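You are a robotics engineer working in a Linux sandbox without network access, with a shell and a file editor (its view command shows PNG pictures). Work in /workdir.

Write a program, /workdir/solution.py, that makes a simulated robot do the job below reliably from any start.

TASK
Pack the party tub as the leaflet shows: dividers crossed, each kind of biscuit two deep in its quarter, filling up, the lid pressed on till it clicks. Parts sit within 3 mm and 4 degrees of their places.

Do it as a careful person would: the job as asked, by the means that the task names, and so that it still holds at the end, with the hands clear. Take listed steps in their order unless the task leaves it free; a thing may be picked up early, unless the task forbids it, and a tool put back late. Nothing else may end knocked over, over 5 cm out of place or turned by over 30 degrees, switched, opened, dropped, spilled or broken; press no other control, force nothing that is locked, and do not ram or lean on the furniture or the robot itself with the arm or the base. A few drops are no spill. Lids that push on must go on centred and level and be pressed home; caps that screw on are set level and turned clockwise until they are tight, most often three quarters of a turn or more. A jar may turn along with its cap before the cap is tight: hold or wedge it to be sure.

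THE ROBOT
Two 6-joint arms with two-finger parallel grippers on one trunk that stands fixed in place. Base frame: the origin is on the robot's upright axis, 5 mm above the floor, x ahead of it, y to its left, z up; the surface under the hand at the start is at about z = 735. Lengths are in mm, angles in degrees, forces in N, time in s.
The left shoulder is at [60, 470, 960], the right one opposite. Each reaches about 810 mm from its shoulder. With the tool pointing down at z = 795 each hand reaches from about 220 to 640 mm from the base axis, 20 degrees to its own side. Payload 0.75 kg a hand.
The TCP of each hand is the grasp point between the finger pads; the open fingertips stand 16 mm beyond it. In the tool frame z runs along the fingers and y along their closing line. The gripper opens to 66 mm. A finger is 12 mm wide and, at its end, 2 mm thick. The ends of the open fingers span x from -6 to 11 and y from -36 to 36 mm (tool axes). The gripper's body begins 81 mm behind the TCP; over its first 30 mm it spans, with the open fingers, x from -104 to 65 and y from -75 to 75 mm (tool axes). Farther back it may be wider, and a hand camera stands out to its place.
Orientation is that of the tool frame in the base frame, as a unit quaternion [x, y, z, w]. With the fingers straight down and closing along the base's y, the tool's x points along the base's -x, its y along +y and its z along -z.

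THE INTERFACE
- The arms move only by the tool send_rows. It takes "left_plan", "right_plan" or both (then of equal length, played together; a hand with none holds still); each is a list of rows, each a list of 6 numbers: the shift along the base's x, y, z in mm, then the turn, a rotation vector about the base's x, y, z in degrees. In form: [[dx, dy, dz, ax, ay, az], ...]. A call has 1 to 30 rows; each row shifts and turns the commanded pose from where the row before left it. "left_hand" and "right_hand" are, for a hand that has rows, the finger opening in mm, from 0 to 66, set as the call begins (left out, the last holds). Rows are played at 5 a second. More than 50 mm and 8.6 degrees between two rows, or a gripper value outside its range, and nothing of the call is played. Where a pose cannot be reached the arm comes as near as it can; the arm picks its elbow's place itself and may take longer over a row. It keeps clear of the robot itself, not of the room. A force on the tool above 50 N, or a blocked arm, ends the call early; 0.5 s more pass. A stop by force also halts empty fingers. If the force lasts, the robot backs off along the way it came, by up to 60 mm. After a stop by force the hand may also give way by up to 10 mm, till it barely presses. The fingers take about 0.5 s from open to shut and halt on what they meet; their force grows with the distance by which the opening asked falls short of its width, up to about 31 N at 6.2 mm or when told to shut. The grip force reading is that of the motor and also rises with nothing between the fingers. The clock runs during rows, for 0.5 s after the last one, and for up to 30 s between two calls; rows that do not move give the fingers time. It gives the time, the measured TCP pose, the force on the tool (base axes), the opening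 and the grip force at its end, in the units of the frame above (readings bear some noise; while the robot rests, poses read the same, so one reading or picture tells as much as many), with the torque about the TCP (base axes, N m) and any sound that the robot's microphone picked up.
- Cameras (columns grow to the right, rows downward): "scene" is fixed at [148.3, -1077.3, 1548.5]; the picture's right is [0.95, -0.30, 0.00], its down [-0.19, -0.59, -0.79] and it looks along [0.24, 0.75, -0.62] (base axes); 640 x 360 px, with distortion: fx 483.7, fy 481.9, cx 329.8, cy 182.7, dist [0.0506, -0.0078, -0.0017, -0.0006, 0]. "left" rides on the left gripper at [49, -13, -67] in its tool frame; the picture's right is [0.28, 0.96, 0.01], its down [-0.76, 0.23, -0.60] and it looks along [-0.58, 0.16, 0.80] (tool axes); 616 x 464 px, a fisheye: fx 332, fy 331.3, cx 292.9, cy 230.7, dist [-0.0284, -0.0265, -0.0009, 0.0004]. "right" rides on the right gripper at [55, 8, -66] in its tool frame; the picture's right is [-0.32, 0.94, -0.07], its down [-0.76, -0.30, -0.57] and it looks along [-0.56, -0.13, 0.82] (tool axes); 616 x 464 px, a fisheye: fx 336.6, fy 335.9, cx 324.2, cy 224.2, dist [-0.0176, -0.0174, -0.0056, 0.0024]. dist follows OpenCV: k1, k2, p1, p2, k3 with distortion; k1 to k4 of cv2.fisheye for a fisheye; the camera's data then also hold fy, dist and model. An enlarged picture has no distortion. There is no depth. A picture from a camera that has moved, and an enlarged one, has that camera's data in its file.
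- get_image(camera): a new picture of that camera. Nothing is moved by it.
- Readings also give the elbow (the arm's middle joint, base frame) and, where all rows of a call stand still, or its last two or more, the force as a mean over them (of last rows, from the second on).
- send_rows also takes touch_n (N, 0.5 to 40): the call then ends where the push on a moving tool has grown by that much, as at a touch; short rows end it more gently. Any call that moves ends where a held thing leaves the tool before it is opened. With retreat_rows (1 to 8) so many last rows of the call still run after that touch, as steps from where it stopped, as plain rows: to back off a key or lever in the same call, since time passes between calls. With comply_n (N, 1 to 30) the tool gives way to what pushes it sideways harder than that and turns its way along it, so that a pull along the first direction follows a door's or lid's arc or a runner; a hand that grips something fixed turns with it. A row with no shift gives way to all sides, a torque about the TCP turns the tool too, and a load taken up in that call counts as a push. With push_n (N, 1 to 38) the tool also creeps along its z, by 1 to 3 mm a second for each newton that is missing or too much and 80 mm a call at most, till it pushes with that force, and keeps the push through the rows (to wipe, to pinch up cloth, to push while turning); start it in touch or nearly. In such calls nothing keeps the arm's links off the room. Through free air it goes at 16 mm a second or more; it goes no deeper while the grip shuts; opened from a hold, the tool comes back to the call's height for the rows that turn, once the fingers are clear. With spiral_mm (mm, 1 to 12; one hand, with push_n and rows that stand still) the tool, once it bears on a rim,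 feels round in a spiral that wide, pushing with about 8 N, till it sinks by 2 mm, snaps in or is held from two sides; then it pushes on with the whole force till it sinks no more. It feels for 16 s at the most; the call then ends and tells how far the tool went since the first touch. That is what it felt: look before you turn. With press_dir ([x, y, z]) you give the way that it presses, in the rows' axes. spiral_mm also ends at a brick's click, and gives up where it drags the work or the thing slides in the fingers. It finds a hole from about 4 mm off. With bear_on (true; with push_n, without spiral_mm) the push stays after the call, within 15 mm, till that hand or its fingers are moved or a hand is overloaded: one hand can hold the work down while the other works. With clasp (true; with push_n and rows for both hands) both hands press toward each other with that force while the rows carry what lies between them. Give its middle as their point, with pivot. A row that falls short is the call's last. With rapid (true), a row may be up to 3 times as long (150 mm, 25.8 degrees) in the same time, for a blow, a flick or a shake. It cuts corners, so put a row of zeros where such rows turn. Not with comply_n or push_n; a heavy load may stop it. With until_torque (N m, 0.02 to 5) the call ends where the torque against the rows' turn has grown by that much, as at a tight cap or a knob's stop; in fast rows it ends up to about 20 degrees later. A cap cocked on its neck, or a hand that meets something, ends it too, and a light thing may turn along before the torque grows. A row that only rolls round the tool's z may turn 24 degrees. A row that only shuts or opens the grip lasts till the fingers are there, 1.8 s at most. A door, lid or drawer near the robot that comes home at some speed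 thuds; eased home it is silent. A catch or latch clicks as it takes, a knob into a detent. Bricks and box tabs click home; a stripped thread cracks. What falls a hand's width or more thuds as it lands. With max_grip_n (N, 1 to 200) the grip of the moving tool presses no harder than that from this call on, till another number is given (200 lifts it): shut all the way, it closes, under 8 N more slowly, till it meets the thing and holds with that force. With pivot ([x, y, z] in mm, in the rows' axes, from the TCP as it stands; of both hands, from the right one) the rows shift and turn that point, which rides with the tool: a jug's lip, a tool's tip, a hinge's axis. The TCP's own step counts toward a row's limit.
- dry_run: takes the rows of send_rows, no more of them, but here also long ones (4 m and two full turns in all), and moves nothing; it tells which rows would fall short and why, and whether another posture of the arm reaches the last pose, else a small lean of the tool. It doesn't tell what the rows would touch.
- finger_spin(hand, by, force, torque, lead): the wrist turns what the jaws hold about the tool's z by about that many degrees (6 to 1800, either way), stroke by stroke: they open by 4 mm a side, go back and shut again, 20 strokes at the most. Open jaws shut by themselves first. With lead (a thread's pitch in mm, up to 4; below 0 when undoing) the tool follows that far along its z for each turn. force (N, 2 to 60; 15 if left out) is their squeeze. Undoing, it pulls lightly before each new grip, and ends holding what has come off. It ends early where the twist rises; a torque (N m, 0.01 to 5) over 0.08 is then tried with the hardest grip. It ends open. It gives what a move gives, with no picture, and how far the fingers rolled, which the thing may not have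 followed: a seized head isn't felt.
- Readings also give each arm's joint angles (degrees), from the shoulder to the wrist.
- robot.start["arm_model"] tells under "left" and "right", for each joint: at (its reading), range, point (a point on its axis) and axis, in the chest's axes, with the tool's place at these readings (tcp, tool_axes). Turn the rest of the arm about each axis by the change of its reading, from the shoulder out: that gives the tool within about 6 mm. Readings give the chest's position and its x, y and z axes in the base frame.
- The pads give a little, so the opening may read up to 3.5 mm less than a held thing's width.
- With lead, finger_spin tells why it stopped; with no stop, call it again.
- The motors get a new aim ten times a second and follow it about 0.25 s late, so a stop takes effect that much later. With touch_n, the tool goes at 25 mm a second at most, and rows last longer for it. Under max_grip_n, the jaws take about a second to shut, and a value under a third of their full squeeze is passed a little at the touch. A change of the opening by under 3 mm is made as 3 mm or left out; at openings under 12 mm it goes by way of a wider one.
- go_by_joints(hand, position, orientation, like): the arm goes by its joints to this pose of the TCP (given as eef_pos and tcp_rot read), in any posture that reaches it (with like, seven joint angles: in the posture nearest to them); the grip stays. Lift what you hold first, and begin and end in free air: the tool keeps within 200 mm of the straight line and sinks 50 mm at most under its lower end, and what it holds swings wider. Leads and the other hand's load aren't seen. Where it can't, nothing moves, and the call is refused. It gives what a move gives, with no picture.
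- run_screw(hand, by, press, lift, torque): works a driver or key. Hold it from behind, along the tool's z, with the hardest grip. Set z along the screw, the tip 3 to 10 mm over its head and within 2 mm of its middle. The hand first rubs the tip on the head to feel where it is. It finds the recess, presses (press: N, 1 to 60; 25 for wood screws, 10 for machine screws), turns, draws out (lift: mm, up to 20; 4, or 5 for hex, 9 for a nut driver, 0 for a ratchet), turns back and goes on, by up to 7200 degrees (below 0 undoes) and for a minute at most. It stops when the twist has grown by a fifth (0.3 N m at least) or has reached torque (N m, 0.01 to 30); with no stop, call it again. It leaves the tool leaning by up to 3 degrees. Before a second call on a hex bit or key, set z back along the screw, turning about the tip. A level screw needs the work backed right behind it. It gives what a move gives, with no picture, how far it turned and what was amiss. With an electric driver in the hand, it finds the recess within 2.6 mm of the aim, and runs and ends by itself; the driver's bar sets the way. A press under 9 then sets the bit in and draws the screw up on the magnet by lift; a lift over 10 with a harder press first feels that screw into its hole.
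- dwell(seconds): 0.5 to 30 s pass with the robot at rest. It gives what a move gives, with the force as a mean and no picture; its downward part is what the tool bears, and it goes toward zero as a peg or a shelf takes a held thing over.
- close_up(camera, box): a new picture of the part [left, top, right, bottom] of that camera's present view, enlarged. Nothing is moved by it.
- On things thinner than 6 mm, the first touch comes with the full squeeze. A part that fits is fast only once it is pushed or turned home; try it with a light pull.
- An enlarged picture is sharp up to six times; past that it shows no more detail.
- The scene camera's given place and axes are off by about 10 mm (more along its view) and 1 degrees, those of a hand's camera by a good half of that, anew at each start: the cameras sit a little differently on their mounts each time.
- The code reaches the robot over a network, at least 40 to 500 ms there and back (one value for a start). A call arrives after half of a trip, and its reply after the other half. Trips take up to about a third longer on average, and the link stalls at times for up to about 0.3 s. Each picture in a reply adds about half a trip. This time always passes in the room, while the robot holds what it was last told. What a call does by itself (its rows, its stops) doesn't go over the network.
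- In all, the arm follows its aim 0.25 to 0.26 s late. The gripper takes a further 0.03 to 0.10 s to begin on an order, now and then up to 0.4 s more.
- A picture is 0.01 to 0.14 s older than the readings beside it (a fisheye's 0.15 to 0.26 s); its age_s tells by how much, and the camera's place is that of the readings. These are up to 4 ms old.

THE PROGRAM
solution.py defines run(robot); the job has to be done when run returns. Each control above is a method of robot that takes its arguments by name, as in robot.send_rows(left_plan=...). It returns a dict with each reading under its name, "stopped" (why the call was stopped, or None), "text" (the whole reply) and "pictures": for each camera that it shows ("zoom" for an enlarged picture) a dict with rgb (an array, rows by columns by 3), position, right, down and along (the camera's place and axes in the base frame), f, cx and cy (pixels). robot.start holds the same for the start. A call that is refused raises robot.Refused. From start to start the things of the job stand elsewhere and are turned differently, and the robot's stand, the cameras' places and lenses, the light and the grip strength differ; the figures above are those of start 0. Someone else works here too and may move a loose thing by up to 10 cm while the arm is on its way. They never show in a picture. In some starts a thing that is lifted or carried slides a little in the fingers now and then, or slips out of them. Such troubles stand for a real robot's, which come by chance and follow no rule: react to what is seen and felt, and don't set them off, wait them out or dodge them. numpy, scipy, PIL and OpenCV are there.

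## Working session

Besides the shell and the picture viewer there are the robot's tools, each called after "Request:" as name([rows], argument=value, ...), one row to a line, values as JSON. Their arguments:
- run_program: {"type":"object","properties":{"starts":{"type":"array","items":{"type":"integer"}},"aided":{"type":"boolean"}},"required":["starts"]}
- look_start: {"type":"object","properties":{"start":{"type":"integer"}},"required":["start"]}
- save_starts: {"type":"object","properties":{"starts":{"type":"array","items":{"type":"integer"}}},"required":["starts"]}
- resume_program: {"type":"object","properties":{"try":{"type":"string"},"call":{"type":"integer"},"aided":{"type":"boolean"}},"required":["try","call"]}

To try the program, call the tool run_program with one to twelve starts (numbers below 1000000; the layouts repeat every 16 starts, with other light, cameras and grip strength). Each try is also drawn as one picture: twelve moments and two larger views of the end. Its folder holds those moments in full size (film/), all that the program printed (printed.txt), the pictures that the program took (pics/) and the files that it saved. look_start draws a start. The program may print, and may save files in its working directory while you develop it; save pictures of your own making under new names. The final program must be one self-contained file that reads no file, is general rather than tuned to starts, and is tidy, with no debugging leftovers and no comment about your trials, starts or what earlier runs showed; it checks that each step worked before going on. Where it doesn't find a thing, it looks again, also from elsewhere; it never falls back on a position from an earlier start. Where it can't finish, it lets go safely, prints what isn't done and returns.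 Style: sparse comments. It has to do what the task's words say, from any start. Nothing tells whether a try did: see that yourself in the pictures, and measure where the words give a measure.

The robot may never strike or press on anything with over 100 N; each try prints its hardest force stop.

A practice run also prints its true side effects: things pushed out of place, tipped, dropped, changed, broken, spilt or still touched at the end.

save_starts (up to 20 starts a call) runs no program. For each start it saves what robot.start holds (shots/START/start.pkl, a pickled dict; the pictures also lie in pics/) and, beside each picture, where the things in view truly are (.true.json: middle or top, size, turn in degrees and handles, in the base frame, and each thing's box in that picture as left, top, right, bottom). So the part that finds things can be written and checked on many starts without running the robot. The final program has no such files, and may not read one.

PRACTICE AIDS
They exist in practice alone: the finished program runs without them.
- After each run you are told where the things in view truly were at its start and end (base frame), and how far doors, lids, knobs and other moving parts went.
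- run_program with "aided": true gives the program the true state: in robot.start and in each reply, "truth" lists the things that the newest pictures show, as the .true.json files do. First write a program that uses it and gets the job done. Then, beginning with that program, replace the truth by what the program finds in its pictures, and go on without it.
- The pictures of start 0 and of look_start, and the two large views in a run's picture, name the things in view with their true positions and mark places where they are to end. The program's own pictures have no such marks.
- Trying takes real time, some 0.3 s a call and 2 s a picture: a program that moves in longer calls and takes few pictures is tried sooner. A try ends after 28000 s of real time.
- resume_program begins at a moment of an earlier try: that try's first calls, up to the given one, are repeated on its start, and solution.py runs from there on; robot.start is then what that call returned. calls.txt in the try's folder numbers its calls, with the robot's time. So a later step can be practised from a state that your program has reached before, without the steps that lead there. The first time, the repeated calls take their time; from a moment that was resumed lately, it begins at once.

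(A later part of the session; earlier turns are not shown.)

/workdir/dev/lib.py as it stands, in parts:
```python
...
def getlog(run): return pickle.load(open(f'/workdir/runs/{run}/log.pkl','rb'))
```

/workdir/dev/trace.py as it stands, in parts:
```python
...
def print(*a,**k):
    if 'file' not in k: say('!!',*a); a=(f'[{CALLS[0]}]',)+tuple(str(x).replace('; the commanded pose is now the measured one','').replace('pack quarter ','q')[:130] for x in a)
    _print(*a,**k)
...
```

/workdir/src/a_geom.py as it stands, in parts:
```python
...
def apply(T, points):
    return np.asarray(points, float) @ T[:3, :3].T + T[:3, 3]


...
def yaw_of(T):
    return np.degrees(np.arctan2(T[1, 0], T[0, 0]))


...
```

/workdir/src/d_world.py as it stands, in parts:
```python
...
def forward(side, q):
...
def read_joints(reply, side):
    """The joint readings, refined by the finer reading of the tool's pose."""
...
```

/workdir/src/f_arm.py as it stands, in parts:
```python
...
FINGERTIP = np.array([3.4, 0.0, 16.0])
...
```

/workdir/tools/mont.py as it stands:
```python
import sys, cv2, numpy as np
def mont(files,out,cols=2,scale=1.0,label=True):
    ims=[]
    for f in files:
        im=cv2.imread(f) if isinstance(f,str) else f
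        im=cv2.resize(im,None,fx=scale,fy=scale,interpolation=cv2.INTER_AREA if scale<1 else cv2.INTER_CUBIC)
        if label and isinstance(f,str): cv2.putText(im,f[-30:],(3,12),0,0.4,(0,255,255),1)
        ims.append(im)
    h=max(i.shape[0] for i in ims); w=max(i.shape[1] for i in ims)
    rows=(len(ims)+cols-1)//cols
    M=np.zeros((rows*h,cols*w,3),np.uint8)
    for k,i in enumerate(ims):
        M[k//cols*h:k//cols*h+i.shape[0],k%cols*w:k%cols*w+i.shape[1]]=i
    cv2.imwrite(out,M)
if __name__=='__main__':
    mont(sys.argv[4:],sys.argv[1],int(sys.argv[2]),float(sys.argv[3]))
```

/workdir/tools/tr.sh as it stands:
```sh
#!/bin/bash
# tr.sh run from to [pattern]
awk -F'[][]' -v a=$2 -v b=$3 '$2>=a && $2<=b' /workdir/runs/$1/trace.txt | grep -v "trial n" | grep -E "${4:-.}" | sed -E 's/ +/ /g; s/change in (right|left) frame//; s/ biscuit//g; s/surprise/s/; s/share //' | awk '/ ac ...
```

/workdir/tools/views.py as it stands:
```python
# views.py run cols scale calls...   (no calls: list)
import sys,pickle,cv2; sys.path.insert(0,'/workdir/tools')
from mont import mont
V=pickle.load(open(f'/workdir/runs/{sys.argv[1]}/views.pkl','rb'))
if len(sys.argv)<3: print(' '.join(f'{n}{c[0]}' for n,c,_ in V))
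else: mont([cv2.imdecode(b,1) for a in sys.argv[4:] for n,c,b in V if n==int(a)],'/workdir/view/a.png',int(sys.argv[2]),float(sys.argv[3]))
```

```bash
cd /workdir && tools/tr.sh 017_start0 402 428 | cut -c1-110; tools/tr.sh 017_start7 362 391 "fit right (lid|low|upp|but|str|cho|pan)|hover" | cut -c1-90 | head -34; python3 tools/views.py 017_start0 | tail -c 50;  python3 tools/views.py 017_start7 | grep -o " 3[5-7].r" | tr -d '\n'
```

```text
[403] fit right tub n14/33 0.42 s 3.1
[403] fit right tub n10/33 0.30 s 1.5
[403] fit right tub n14/33 0.42 s 3.1
[403] fit right tub n10/33 0.30 s 1.5
[405] fit right tub n27/39 0.69 s 0.9 =>  [ 0.7 0.7 0.6 -0.1 -0.0 -0.0] k 0.953
[406] go right calls 1 err [ 0.0 -1.3 0.2 0.2 0.0 -0.2] F [1.78, 2.21, 4.05]
[407] fit right lid n1/28 0.04 s 1.1
[407] fit right lower divider n14/14 1.00 s 2.2 =>  [-1.0 -1.3 -0.7 0.4 -0.1 0.1] k 0.952
[407] fit right upper divider n23/32 0.72 s 1.7 =>  [ 0.5 0.2 -1.1 -0.1 0.1 -0.1] k 0.952
[407] fit right butter 7 n2/8 0.25 s 0.4
[407] fit right strawberry 3 n16/31 0.52 s 2.8
[407] fit right chocolate 4 n16/42 0.38 s 4.2
[407] fit right pandan 8 n0/9 0.00 s 0.0
[408] go right calls 1 err [ 0.3 -0.5 -0.3 -0.3 0.1 -0.1] F [-8.98, -12.18, 2.42]
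[410] grip (41.4,) {} -> 41.4 0.0
[411] == press_lid
[414] go right calls 1 err [-0.5 -1.0 0.5 0.2 -0.1 -0.0] F [1.84, 1.9, 4.69]
[426] grip (66,) {} -> 65.9 0.0
[427] fit right lid n51/58 0.88 s 5.5

[367] fit right lid n28/28 1.00 s 0.1
[367] fit right lower divider n9/15 0.60 s 0.9
[367] fit right upper divider n29/37 0.78 s 2.4
[367] fit right butter 1 n1/8 0.12 s 0.0
[367] fit right strawberry 5 n22/37 0.59 s 1.1
[367] fit right chocolate 8 n16/42 0.38 s 2.0
[367] fit right pandan 10 n1/12 0.08 s 0.3
[382] fit right lid n28/28 1.00 s 0.1
[382] fit right lower divider n9/15 0.60 s 1.1
[382] fit right upper divider n27/37 0.73 s 2.4
[382] fit right butter 1 n2/11 0.18 s 0.4
[382] fit right strawberry 5 n18/36 0.50 s 1.0
[382] fit right chocolate 8 n16/42 0.38 s 1.5
[382] fit right pandan 10 n1/13 0.08 s 0.4
385r 387r 394r 396r 399r 401r 403r 405r 407r 427r
 351r 354r 356r 358r 360r 362r 364r 367r 370r 372r 374r 376r 378r
```

```bash
cd /workdir && grep "fit right lid" runs/017_start0/trace.txt | tail -8 | cut -c1-60; python3 tools/views.py 017_start0 2 1 396 407 && cp view/a.png view/b.png && python3 tools/views.py 017_start7 2 1 351 367 && python3 -c "
import cv2,numpy as np
cv2.imwrite('view/a.png',np.vstack([cv2.imread('view/b.png')[:360],cv2.imread('view/a.png')[:360]]))"; cat > /tmp/a.py <<'E'
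import sys; sys.path.insert(0,'/workdir/dev')
from lib import *
L=getlog('017_start0')
for n in (387,394,396,407,427):
    T=L[n][2].get('truth') or []; r=[l[2] for l in L[:n] if l[0]=='send_rows'][-1]; P=forward('right',read_joints(r,'right'))
    print(n,P[:3,3],round(yaw_of(P)),r['right_opening'],[(t['name'][:7],t['centre'],t['yaw'],t['tilt']) for t in T if t['name'] in('party tub','tub lid')])
E
python3 /tmp/a.py
```

```text
[7]    fit right lid n28/29 share 0.97 surprise 1.4
[9]    fit right lid n25/28 share 0.89 surprise 1.4
[385]    fit right lid n70/73 share 0.96 surprise 0.7
[387]    fit right lid n35/35 share 1.00 surprise 0.9
[394]    fit right lid n25/28 share 0.89 surprise 0.7
[396]    fit right lid n25/28 share 0.89 surprise 0.3
[407]    fit right lid n1/28 share 0.04 surprise 1.1
[427]    fit right lid n51/58 share 0.88 surprise 5.5
387 [ 307.90 -267.11  813.55] -172 46.8 [('party t', [386.0, -58.0, 757.0], -98.0, 0), ('tub lid', [306.0, -271.0, 758.0], -165.0, 0)]
394 [382.93 -51.06 865.18] -103 23.4 [('party t', [386.0, -58.0, 757.0], -98.0, 0), ('tub lid', [386.0, -58.0, 848.0], -98.0, 0)]
396 [385.09 -51.71 823.12] -103 23.4 [('party t', [386.0, -58.0, 757.0], -98.0, 0), ('tub lid', [388.0, -58.0, 806.0], -97.0, 1)]
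407 [385.17 -53.55 824.38] -104 23.4 [('party t', [386.0, -58.0, 757.0], -98.0, 0), ('tub lid', [387.0, -60.0, 804.0], -100.0, 1)]
427 [388.40 -47.50 899.20] -133 65.9 [('party t', [387.0, -58.0, 757.0], -98.0, 0), ('tub lid', [394.0, -52.0, 788.0], -98.0, 0)]
```

View /workdir/view/a.png

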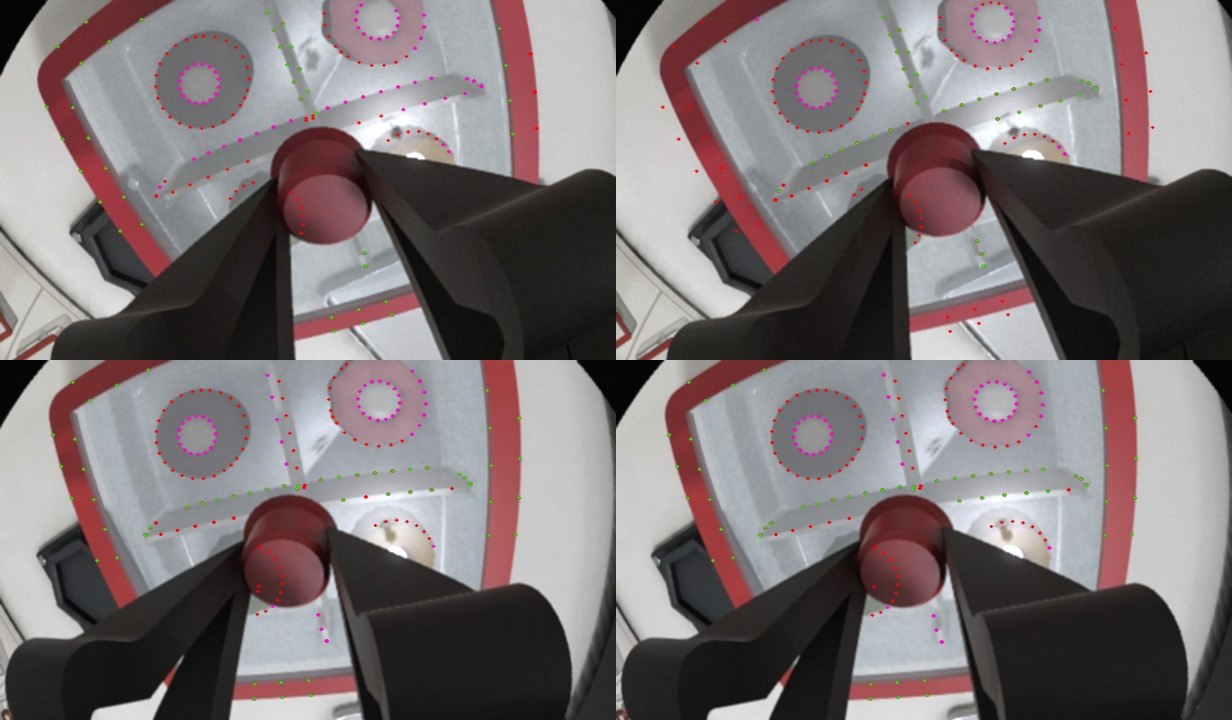

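```bash
cd /workdir && cat > tools/moves.py <<'E'
# moves.py run from to
import sys; sys.path.insert(0,'/workdir/dev')
from lib import *
np.set_printoptions(precision=1)
L=getlog(sys.argv[1])
for n in range(int(sys.argv[2]),min(int(sys.argv[3])+1,len(L))):
    a,k,r=L[n]
    if a=='send_rows':
        s='left' if 'left_plan' in k else 'right'; P=forward(s,read_joints(r,s)); print(n,s[0],apply(P,FINGERTIP),np.array(r[s+'_force']).round().astype(int),r[s+'_opening'],r.get('heard') or '',(r['stopped'] or '')[:70])
E
python3 tools/moves.py 017_start0 406 425; python3 tools/moves.py 017_start4 499 514;  python3 tools/moves.py 017_start7 530 539
```

```text
406 r [384.1 -55.7 808.2] [ 2  3  4] 23.4  
408 r [385.2 -54.7 800.2] [ -6 -10   2] 23.4  
409 r [387.1 -52.3 798.6] [  4   5  12] 23.4  
410 r [385.7 -54.2 793.2] [ 0 -1  4] 41.4  
411 r [384.9 -54.0 827.6] [ 0 -1 -7] 41.4  
412 r [384.6 -53.9 843.4] [-1 -1 -7] 41.4  
413 r [383.4 -52.8 830.1] [ 2  1  5] 0.0  
414 r [383.8 -53.1 815.8] [ 2  2  5] 0.0  
415 r [386.1 -50.2 810.7] [-7 -9  8] 0.0  
416 r [385.1 -51.5 804.5] [-4 -5  3] 0.0  
417 r [385.5 -51.2 804.1] [  5   7  19] 0.0  
418 r [385.5 -51.3 804.0] [-6 -7 20] 0.0  
419 r [385.2 -51.0 803.7] [-3 -2 25] 0.0  
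420 r [385.3 -50.9 803.5] [-11 -12  27] 0.0  
421 r [385.4 -50.7 803.5] [-11 -15  30] 0.0  
422 r [385.4 -50.6 803.4] [-5 -8 32] 0.0  
423 r [385.4 -50.7 803.3] [-10 -14  34] 0.0  
424 r [385.3 -50.6 804.2] [-1 -2  4] 0.0  
425 r [385.9 -49.2 883.1] [ 6  6 -4] 0.0  
499 r [419.9 -38.7 796.7] [ 3  4  6] 24.2  
500 r [419.8 -39.3 794.4] [ -9 -12   2] 42.2  
501 r [419.2 -38.5 834.9] [-1 -3 -8] 42.2  
502 r [419.9 -37.0 850.0] [-3 -4 -7] 42.2  
503 r [421.0 -36.4 835.3] [ 5  5  5] 0.0  
504 r [419.3 -38.8 816.5] [-16 -18   1] 0.0  
505 r [422.7 -35.4 824.0] [-3 -3 -9] 0.0  
506 r [422.0 -36.2 823.6] [ 2  3 -5] 0.0  
507 r [422.1 -36.6 821.0] [ 4  5  4] 0.0  
508 r [421.8 -38.0 811.5] [ 0  2  7] 0.0  
509 r [422.2 -37.9 811.2] [  2   4  11] 0.0  
510 r [422.3 -37.6 811.1] [ 12  14  21] 0.0  
511 r [422.2 -37.7 811.1] [  4   4  20] 0.0  
512 r [421.7 -37.6 810.2] [-5 -6 22] 0.0 snap 
513 r [421.9 -38.0 810.6] [ 16  19   2] 0.0  
514 r [422.1 -39.3 894.5] [-3 -4 -8] 0.0  
530 r [ 372.0 -253.9  841.1] [ 1  0  6] 0.0  
531 r [ 371.6 -252.5  827.4] [ 4  1  6] 0.0  
532 r [ 371.4 -253.6  816.7] [ 3  1  6] 0.0  
533 r [ 371.6 -253.5  816.6] [ 2  1  7] 0.0  
534 r [ 371.8 -253.3  816.4] [  4   2  16] 0.0  
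535 r [ 371.8 -253.3  816.4] [  1   0  18] 0.0  
536 r [ 371.8 -253.3  816.2] [  6   4  24] 0.0  
537 r [ 371.7 -253.7  815.3] [  5   4  24] 0.0 snap 
538 r [ 371.6 -253.5  815.5] [ 6  4 -1] 0.0  
539 r [ 369.0 -251.0  896.1] [-2  1 -9] 0.0  
```

```bash
cd /workdir && wc -l src/*.py && cat src/a_geom.py src/b_view.py
```

```text
   84 src/a_geom.py
  180 src/b_view.py
   87 src/c_shapes.py
  151 src/d_world.py
  141 src/e_search.py
  163 src/f_arm.py
  215 src/g_eyes.py
  557 src/h_job.py
 1578 total
"""Packs the party tub: crossed dividers, two layers of biscuits as on the leaflet, lid pressed on."""
import itertools
from functools import partial

import cv2
import numpy as np
from scipy import ndimage
from scipy.spatial.transform import Rotation

UP = np.array([0.0, 0.0, 1.0])


class Failed(Exception):
    """A step could not be done."""


# ---------------------------------------------------------------- geometry

def rot(vec):
    return cv2.Rodrigues(np.radians(np.asarray(vec, float)))[0]


def rotvec(R):
    return Rotation.from_matrix(R).as_rotvec(degrees=True)


def rot_y(angle):
    c, s = np.cos(np.radians(angle)), np.sin(np.radians(angle))
    return np.array([[c, 0, s], [0, 1, 0], [-s, 0, c]])


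def rot_z(angle):
    c, s = np.cos(np.radians(angle)), np.sin(np.radians(angle))
    return np.array([[c, -s, 0], [s, c, 0], [0, 0, 1]])


def frame(R=None, p=(0, 0, 0)):
    T = np.eye(4)
    if R is not None:
        T[:3, :3] = R
    T[:3, 3] = p
    return T


def inverse(T):
    return frame(T[:3, :3].T, -T[:3, :3].T @ T[:3, 3])


def apply(T, points):
    return np.asarray(points, float) @ T[:3, :3].T + T[:3, 3]


def shifted(T, shift):
    return frame(T[:3, :3], T[:3, 3] + shift)


def nudged(T, step):
    """T shifted, and turned about its own origin, along the axes of its parent."""
    return frame(rot(step[3:6]) @ T[:3, :3], T[:3, 3] + step[:3])


def difference(A, B):
    """The step that nudges B onto A."""
    return np.r_[A[:3, 3] - B[:3, 3], rotvec(A[:3, :3] @ B[:3, :3].T)]


def yaw_of(T):
    return np.degrees(np.arctan2(T[1, 0], T[0, 0]))


def tilt_of(T):
    return np.degrees(np.arccos(np.clip(T[2, 2], -1, 1)))


def wrap(angle, period=360.0):
    return (angle + period / 2) % period - period / 2


def norm(v):
    return np.linalg.norm(v, axis=-1)


def unit(v):
    return v / np.maximum(norm(v), 1e-9)[..., None]
# ---------------------------------------------------------------- pictures

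def given_pose(picture):
    u, _, vt = np.linalg.svd(np.c_[picture["right"], picture["down"], picture["along"]])
    return frame(u @ vt, picture["position"])


class View:
    """A picture, its lens, and colour channels in which a wanted edge is a step of about 1."""

    def __init__(self, picture, camera):
        self.camera = camera + " camera"
        self.focal = np.array([picture["f"], picture.get("fy", picture["f"])], float)
        self.centre = np.array([picture["cx"], picture["cy"]], float)
        self.fisheye = picture.get("model") == "fisheye"
        self.dist = picture.get("dist")

        rgb = cv2.GaussianBlur(np.asarray(picture["rgb"], np.float32), (0, 0), 0.7) + 4
        some = rgb[::4, ::4].reshape(-1, 3)
        paleness = some.min(1) * (some.max(1) < 245)
        some = some[paleness >= np.percentile(paleness, 72)]
        self.rgb = rgb / np.median(some, 0)
        self.size = np.array(rgb.shape[1::-1])
        self.hidden = np.zeros(rgb.shape[:2], np.float32)
        r, g, b = cv2.split(self.rgb)
        light = (r + g + b) / 3
        self.channels = {
            "light": light / 0.4,
            "dark": -light / 0.4,
            "tint": np.clip(np.log((b + g) / (2 * r)), -0.12, 0.12) / 0.03,
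            "red": (r + b - 2 * g) / (light + 0.03),
            "pale": -(r - b) / (r + b + 0.03) / 0.25,
            "colour": np.sqrt(((r - g) ** 2 + (g - b) ** 2 + (b - r) ** 2) / 2) / (light + 0.05) / 0.35,
        }
        self.channels["warm"] = -self.channels["tint"]
        murky = (light < 0.3) | (self.channels["colour"] > 0.6)
        self.murky = cv2.dilate(murky.astype(np.float32), np.ones((5, 5), np.uint8))

    def project(self, points):
        """Pixels of points in the camera's frame."""
        x, y, z = np.moveaxis(np.asarray(points, float), -1, 0)
        d = self.dist
        if self.fisheye:
            r = np.hypot(x, y) + 1e-9
            t = np.arctan2(r, z)
            t2 = np.minimum(t, 1.2) ** 2
            gain = t * (1 + t2 * (d[0] + t2 * (d[1] + t2 * (d[2] + t2 * d[3])))) / r
            x, y = x * gain, y * gain
        else:
            x, y = x / np.maximum(z, 1.0), y / np.maximum(z, 1.0)
            if d is not None:
                r2 = np.minimum(x * x + y * y, 2.0)
                gain = 1 + r2 * (d[0] + r2 * (d[1] + r2 * d[4]))
                x, y = (x * gain + 2 * d[2] * x * y + d[3] * (r2 + 2 * x * x),
                        y * gain + d[2] * (r2 + 2 * y * y) + 2 * d[3] * x * y)
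        return np.stack([x, y], -1) * self.focal + self.centre

    def cover(self, channel):
        return self.hidden + self.murky if channel in ("tint", "warm") else self.hidden

    def hide(self, points, margin=3):
        """Marks the convex outline of these camera-frame points as covered."""
        hull = cv2.convexHull(np.clip(self.project(points), -5000, 5000).astype(np.int32))
        cv2.fillConvexPoly(self.hidden, hull, 1.0)
        cv2.polylines(self.hidden, [hull], True, 1.0, 2 * margin)


def sample(image, pixels):
    """Values of the image at these pixels, NaN outside it."""
    grid = np.clip(pixels, -9, 9999).reshape(len(pixels), -1, 2).astype(np.float32)
    values = cv2.remap(image, grid, None, cv2.INTER_LINEAR, borderMode=cv2.BORDER_CONSTANT,
                       borderValue=(np.nan,) * 3)
    return values.reshape(pixels.shape[:-1] + image.shape[2:])


# ---------------------------------------------------------------- fitting outlines
# An outline is a list of (channel, pieces, roughness in mm). A piece of edge is three points:
# its middle, its end, and a point on the side where the channel is higher.

def line(start, end, side, count):
    start, end = np.asarray(start, float), np.asarray(end, float)
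    middle = start + (np.arange(count)[:, None] + 0.5) / count * (end - start)
    return np.stack([middle, middle + (end - start) / (2 * count), middle + side], 1)


def ring(radius, z, count):
    angle = np.arange(count) * 2 * np.pi / count
    return np.c_[radius * np.cos(angle), radius * np.sin(angle), np.full(count, z)]


def silhouette(points, eye):
    """Index pairs of the edges that bound the convex hull of the points as seen from the eye."""
    rays = unit(points - eye)
    ahead = unit(rays.mean(0))
    across = unit(np.cross(ahead, np.eye(3)[np.argmin(abs(ahead))]))
    flat = np.c_[rays @ across, rays @ np.cross(ahead, across)] / np.maximum(rays @ ahead, 0.05)[:, None]
    order = cv2.convexHull(flat.astype(np.float32), returnPoints=False).ravel()
    return list(zip(order, np.roll(order, -1)))


def edge_normals(pixels):
    normal = unit((pixels[:, 1] - pixels[:, 0])[:, ::-1] * [1, -1])
    return normal * np.where(((pixels[:, 2] - pixels[:, 0]) * normal).sum(1) < 0, -1, 1)[:, None]


def find_edges(view, channel, pieces, reach):
    """Searches across each piece (camera frame) for its step: pixels, normals, seen and found flags."""
    pixels = view.project(pieces)
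    along, normal = pixels[:, 1] - pixels[:, 0], edge_normals(pixels)
    offsets = np.arange(-np.ceil(reach) - 3, np.ceil(reach) + 3.1, 0.5)
    grid = (pixels[:, 0, None, None] + offsets[None, :, None, None] * normal[:, None, None]
            + np.linspace(-1, 1, 9)[None, None, :, None] * along[:, None, None])
    blocked = ndimage.maximum_filter1d(~(sample(view.cover(channel), grid).max(2) < 0.5), 7, axis=1)
    colours = np.nan_to_num(sample(view.rgb, grid).mean(2))
    slopes = 7 * ndimage.gaussian_filter1d(colours, 2.0, order=1, axis=1, mode="nearest")
    if channel == "any":
        steps = norm(slopes) / 0.2
    else:
        profile = np.nan_to_num(sample(view.channels[channel], grid).mean(2))
        steps = 7 * ndimage.gaussian_filter1d(profile, 2.4, order=1, axis=1, mode="nearest")

    def peak(strength, weight):
        crest = (strength >= np.roll(strength, 1, 1)) & (strength >= np.roll(strength, -1, 1))
        score = strength * weight * crest * ~blocked * (abs(offsets) <= reach + 0.5)
        best = np.clip(score.argmax(1), 5, len(offsets) - 6)
        low, top, high = (strength[rows, best + i] for i in (-1, 0, 1))
        fine = np.clip(0.25 * (low - high) / np.minimum(low - 2 * top + high, -1e-9), -0.5, 0.5)
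        return best, offsets[best] + fine, top * (score[rows, best] > 0)

    rows = np.arange(len(pieces))
    best, offset, height = peak(steps, np.exp(-0.5 * (offsets / reach) ** 2))
    if channel != "tint":
        # colour ratios put a blurred edge too far into its darker side
        contrast = colours[rows, best + 5] - colours[rows, best - 5]
        _, exact, sharp = peak((slopes * contrast[:, None]).sum(2), abs(offsets - offset[:, None]) <= 2)
        offset = np.where(sharp > 0.01, exact, offset)
    seen = ~blocked[:, len(offsets) // 2]
    return pixels[:, 0] + offset[:, None] * normal, normal, seen, seen & (height > 0.25)


class Fit:
    """The pose, in the camera's frame, that lays a shape's outline on the picture's edges."""

    def __init__(self, view, shape, start, expected, spread, reach):
        stiffness = np.linalg.inv(spread)
        self.pose = start
        while True:
            outline = shape(inverse(self.pose)[:3, 3])
            points = np.concatenate([pieces[:, 0] for _, pieces, _ in outline])
            roughness = np.concatenate([np.full(len(pieces), rough) for _, pieces, rough in outline])
            placed = apply(self.pose, points)
            moves = np.stack([view.project(placed + 0.1 * e) - view.project(placed) for e in np.eye(3)], 2) * 10
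            inside = (abs(view.project(placed) / view.size - 0.5) < 0.5).all(1)
            per_mm = np.median(np.sqrt((moves[inside] ** 2).sum((1, 2)) / 2)) if inside.any() else 1.0
            search = np.clip(reach * per_mm, 2.0, 40.0)
            edges = [find_edges(view, c, apply(self.pose, p), search) for c, p, _ in outline]
            pixels, normals, seen, found = (np.concatenate(column) for column in zip(*edges))
            gradient = np.einsum("ni,nij->nj", normals, moves)
            noise = np.hypot(0.35, roughness * norm(gradient))
            jacobian = np.c_[gradient, np.radians(np.cross(placed - self.pose[:3, 3], gradient))]
            # neighbouring pieces share their errors
            weight = found / noise ** 2 * min(1.0, 24 / max(found.sum(), 1))
            for _ in range(5):
                miss = ((view.project(apply(self.pose, points)) - pixels) * normals).sum(1) * found
                robust = weight / (1 + (miss / np.maximum(1.5 * noise, search / 4)) ** 2)
                self.information = jacobian.T @ (jacobian * robust[:, None])
                self.pull = jacobian.T @ (robust * miss)
                step = -np.linalg.solve(self.information + stiffness,
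                                        self.pull + stiffness @ difference(self.pose, expected))
                self.pose = nudged(self.pose, step)
                self.pull += self.information @ step
            if reach < 0.8:
                break
            reach *= 0.65
        self.points, self.seen = points, seen
        self.matched = found & (abs(miss) < 2.5 * noise)
        self.count = int(self.matched.sum())
        self.share = self.count / max(seen.sum(), 1)
        away = difference(self.pose, expected)
        self.surprise = float(np.sqrt(away @ stiffness @ away))
```

```bash
cd /workdir && cat src/c_shapes.py src/d_world.py
```

```text
# ---------------------------------------------------------------- shapes
# Sizes are those of a tub 160 mm wide; the scale of the set at hand is estimated from the pictures.
# Each shape has its origin in the middle of its foot and gives the outline seen from an eye.

TUB_HALF, TUB_FOOT_HALF, TUB_HEIGHT, TUB_FLOOR = 80.0, 75.1, 46.8, 3.3
DIVIDER_HALF, DIVIDER_HEIGHT = 76.15, 34.0
LID_HALF, LID_PANE_HALF, LID_RIM, LID_SEAT = 80.9, 68.85, 9.8, 39.6
KNOB_RADIUS, KNOB_TOP = 13.0, 31.9
BISCUIT_RADIUS, BISCUIT_HEIGHT, FILLING_RADIUS = 20.65, 12.0, 8.95
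BOARD_TOP, TRAY_FLOOR = 8.0, 3.6
SIDES = [rot_z(90 * i) for i in range(4)]


def tub_shape(eye):
    pieces = []
    for R in SIDES:
        x, _, z = eye @ R
        band = abs(TUB_FOOT_HALF + (x - TUB_FOOT_HALF) * TUB_HEIGHT / z - TUB_HALF)
        if x < TUB_HALF or band > 5:
            down = [TUB_FOOT_HALF - TUB_HALF, 0, -TUB_HEIGHT]
            pieces.append(line([TUB_HALF, -70, TUB_HEIGHT], [TUB_HALF, 70, TUB_HEIGHT], unit(np.array(down)), 10) @ R.T)
            if band > 5:
                pieces.append(line([TUB_FOOT_HALF, -66, 1.7], [TUB_FOOT_HALF, 66, 1.7], -unit(np.array(down)), 8) @ R.T)
    return [("tint", np.concatenate(pieces), 0.3)]


def divider_shape(eye, slot, channel):
    """slot is 1 for the divider slotted from above, -1 for the other, 0 for the long edges alone."""
    h, end, face = DIVIDER_HEIGHT, DIVIDER_HALF, np.copysign(1.5, eye[1])
    slant = abs(eye[1]) / np.hypot(eye[1], eye[2])
    edges, ends = [], []
    for s in (-1, 1):
        low = 0 if abs(eye[1]) > 1.5 else h
        edges.append(line([5 * s, -face, h], [(end - 4) * s, -face, h], [0, face, 0], 7))
        edges.append(line([5 * s, face, low], [(end - 6) * s, face, low], [0, -face, 0], 7))
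        if eye[0] * s < end:
            ends += 2 * [line([end * s, -1, h], [end * s, 1, h], [-s, 0, 0], 1)]
        if slant > 0.2:
            ends.append(line([end * s, face, h / 2], [end * s, face, h - 3], [-s, 0, 0], 2))
        if slot > 0:
            edges += 2 * [line([2.6 * s, -face, h], [2.6 * s, 0, h], [s, 0, 0], 1)]
        elif slot < 0 and slant > 0.2:
            edges.append(line([1.7 * s, face, 4], [1.7 * s, face, 15], [s, 0, 0], 2))
    return [(channel, np.concatenate(edges), 0.25)] + [("any", np.concatenate(ends), 0.4)] * abs(slot)


def round_outline(points, eye):
    """Pieces along the silhouette of a convex body."""
    middle = points.mean(0)
    return np.concatenate([line(points[i], points[j], 0.1 * (middle - (points[i] + points[j]) / 2), 1)
                           for i, j in silhouette(points, eye)])


def lid_shape(eye):
    pieces = []
    for R in SIDES:
        x = (eye @ R)[0]
        if x < LID_HALF:
            pieces.append(line([LID_HALF, -72, 9.3], [LID_HALF, 72, 9.3], [-1, 0, 0], 10) @ R.T)
        pieces.append(line([LID_PANE_HALF, -64, 10.1], [LID_PANE_HALF, 64, 10.1], [1, 0, 0], 10) @ R.T)
    return [("red", np.concatenate(pieces), 0.2)]


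def biscuit_shape(eye, girth=1.0, channel="colour"):
    body = np.r_[ring(BISCUIT_RADIUS * girth, 1.0, 24), ring(BISCUIT_RADIUS * girth, 8.8, 24)]
    return [(channel, round_outline(body, eye), 0.7),
            ("any", round_outline(ring(FILLING_RADIUS * girth, 9.5, 16), eye), 0.35)]


def finger_corners(opening, side, length=40.0):
    """The tapered end of a finger, in the tool's frame."""
    return np.array([[x + dx * h, side * (opening / 2 + y + (dy + twist * front) * h), 16 - h]
                     for h in (0, length)
                     for front, (x, dx) in enumerate(((-1.47, -0.36), (8.38, 0.2)))
                     for y, dy, twist in ((-0.05, 0.101, 0.01), (1.95, 0.425, 0.016))])


def finger_shape(eye, opening):
    pieces = []
    for side in (-1, 1):
        corners = finger_corners(opening, side)
        for i, j in silhouette(corners, eye):
            a, b = corners[i], corners[j]
            if min(i, j) < 4 and norm(b - a) > 4:
                pieces.append(line(a + unit(b - a), b - unit(b - a), 0.2 * (corners.mean(0) - (a + b) / 2),
                                   8 if norm(b - a) > 20 else 3))
    return [("dark", np.concatenate(pieces), 0.03)]
# ---------------------------------------------------------------- kinematics

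SHOULDERS = {"left": np.array([60.0, 470.0, 960.0]), "right": np.array([60.0, -470.0, 960.0])}
JOINT_SIGNS = {"left": np.array([-1, 1, 1, -1, 1, -1]), "right": np.ones(6)}
UPPER_ARM, FOREARM, HAND = np.array([59.55, 0.0, 300.0]), 300.0, 199.8


def forward(side, q):
    R = rot_z(q[0]) @ rot_y(q[1])
    p = SHOULDERS[side] + R @ UPPER_ARM
    R = R @ rot_y(q[2])
    p = p + R[:, 2] * FOREARM
    R = R @ rot_z(q[3]) @ rot_y(q[4]) @ rot_z(q[5])
    return frame(R, p + R[:, 2] * HAND)


def wrist_of(side, T):
    return T[:3, 3] - HAND * T[:3, 2] - SHOULDERS[side]


def backward(side, T):
    """Joint angles, elbow up, for a tool pose."""
    wrist, upper = wrist_of(side, T), norm(UPPER_ARM)
    crank = np.arctan2(UPPER_ARM[0], UPPER_ARM[2])
    bend = np.arccos(np.clip((wrist @ wrist - upper ** 2 - FOREARM ** 2) / (2 * upper * FOREARM), -1, 1))
    lean = np.arctan2(norm(wrist[:2]), wrist[2]) - np.arctan2(FOREARM * np.sin(bend), upper + FOREARM * np.cos(bend))
    arm = np.degrees([np.arctan2(wrist[1], wrist[0]), lean - crank, bend + crank])
    M = (rot_z(arm[0]) @ rot_y(arm[1] + arm[2])).T @ T[:3, :3]
    hand = [np.arctan2(M[1, 2], M[0, 2]), np.arccos(np.clip(M[2, 2], -1, 1)), np.arctan2(M[2, 1], -M[2, 0])]
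    return np.r_[arm, np.degrees(hand)]


def read_joints(reply, side):
    """The joint readings, refined by the finer reading of the tool's pose."""
    q = np.delete(np.array(reply[side + "_joint angles"], float), 2) * JOINT_SIGNS[side]
    pose = forward(side, q)
    read = frame(Rotation.from_quat(reply[side + "_tcp_rot"]).as_matrix(), reply[side + "_eef_pos"])
    weight = np.repeat([0.5, 0.85], 3)
    jacobian = np.array([difference(forward(side, q + 0.01 * e), pose) * weight / 0.01 for e in np.eye(6)])
    return q + np.linalg.solve(jacobian @ jacobian.T + np.eye(6), jacobian @ (difference(read, pose) * weight))


# ---------------------------------------------------------------- where things are

def spread(across, up, tilt, turn):
    return np.array([across, across, up, tilt, tilt, turn], float)


ARM_WANDER = spread(1.1, 1.0, 0.3, 0.2)


class World:
    """A Kalman filter over the errors of the arms and cameras, the parts' scale and the things' poses."""

    def __init__(self, start):
        self.mean, self.cov, self.slots, self.links = np.zeros(0), np.zeros((0, 0)), {}, {}
        self.joints = {side: read_joints(start, side) for side in SHOULDERS}
        self.declare("scale", [0.05])
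        self.link("table", None, frame(p=(0, 0, 738)), spread(0, 10, 0.1, 0))
        self.link("scene camera", None, given_pose(start["pictures"]["scene"]), spread(12, 12, 1, 1))
        for side in SHOULDERS:
            self.declare(side + " joints", [1.2, 1.5, 1.5, 2.5, 2.5, 2.5, 4, 4, 4])
            self.declare(side, ARM_WANDER)
            mount = inverse(forward(side, self.joints[side])) @ given_pose(start["pictures"][side])
            self.link(side + " camera", side, mount, spread(6, 6, 0.45, 0.45))

    def __getitem__(self, name):
        return self.mean[self.slots[name]]

    def declare(self, name, deviations):
        """Starts a block of the state afresh, at zero."""
        if name not in self.slots:
            self.slots[name] = np.arange(len(deviations)) + len(self.mean)
            self.mean = np.pad(self.mean, (0, len(deviations)))
            self.cov = np.pad(self.cov, (0, len(deviations)))
        self.fade(name, 0.0, deviations)

    def fade(self, name, keep, deviations):
        slot = self.slots[name]
        self.mean[slot] *= keep
        self.cov[slot] *= keep
        self.cov[:, slot] *= keep
        self.cov[slot, slot] += np.square(deviations)

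    def link(self, name, parent, anchor, deviations):
        self.links[name] = parent, anchor
        self.declare(name, deviations)

    def moved(self, side, joints):
        keep = np.exp(-norm(joints - self.joints[side]) / 60)
        self.fade(side, keep, ARM_WANDER * np.sqrt(1 - keep ** 2))
        self.joints[side] = joints

    @property
    def scale(self):
        return 1 + self["scale"][0]

    def pose(self, name, seen_from=None):
        if seen_from is not None:
            return inverse(self.pose(seen_from)) @ self.pose(name)
        if name is None:
            return np.eye(4)
        if name in SHOULDERS:
            error = self[name + " joints"]
            return nudged(shifted(forward(name, self.joints[name] + error[:6]), error[6:]), self[name])
        parent, anchor = self.links[name]
        return self.pose(parent) @ nudged(anchor, self[name])

    def joints_for(self, side, T):
        """The readings at which the tool truly has this pose."""
        error = self[side + " joints"]
        return backward(side, shifted(nudged(T, -self[side]), -error[6:])) - error[:6]

    def chain(self, name):
        if name in SHOULDERS:
            return [name, name + " joints"]
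        return [] if name is None else [name] + self.chain(self.links[name][0])

    def expect(self, name, seen_from):
        """A relative pose, shrunk to the shapes' size, and its derivative by the state."""
        def relative():
            T = self.pose(name, seen_from)
            return T if name in SHOULDERS else frame(T[:3, :3], T[:3, 3] / self.scale)

        pose, jacobian = relative(), np.zeros((6, len(self.mean)))
        for block in {"scale"} | (set(self.chain(name)) ^ set(self.chain(seen_from))):
            for i in self.slots[block]:
                self.mean[i] += 1e-4
                jacobian[:, i] = difference(relative(), pose) / 1e-4
                self.mean[i] -= 1e-4
        return pose, jacobian

    def doubt(self, name, seen_from):
        """Standard deviations of a relative pose."""
        _, jacobian = self.expect(name, seen_from)
        return np.sqrt(np.diag(jacobian @ self.cov @ jacobian.T))

    def fit(self, view, name, shape, start=None, reach=None):
        expected, jacobian = self.expect(name, view.camera)
        cov = jacobian @ self.cov @ jacobian.T + np.diag(np.square(spread(0.1, 0.1, 0.03, 0.03)))
        if reach is None:
            reach = np.clip(2.5 * np.sqrt(cov[0, 0] + cov[1, 1]), 2.0, 12.0)
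        return Fit(view, shape, expected if start is None else start, expected, cov, reach)

    def accept(self, view, name, fit):
        expected, jacobian = self.expect(name, view.camera)
        cross = self.cov @ jacobian.T
        gain = cross @ np.linalg.inv(np.eye(6) + fit.information @ jacobian @ cross)
        self.mean -= gain @ (fit.information @ difference(expected, fit.pose) + fit.pull)
        self.cov -= gain @ fit.information @ cross.T
        self.cov = (self.cov + self.cov.T) / 2
```

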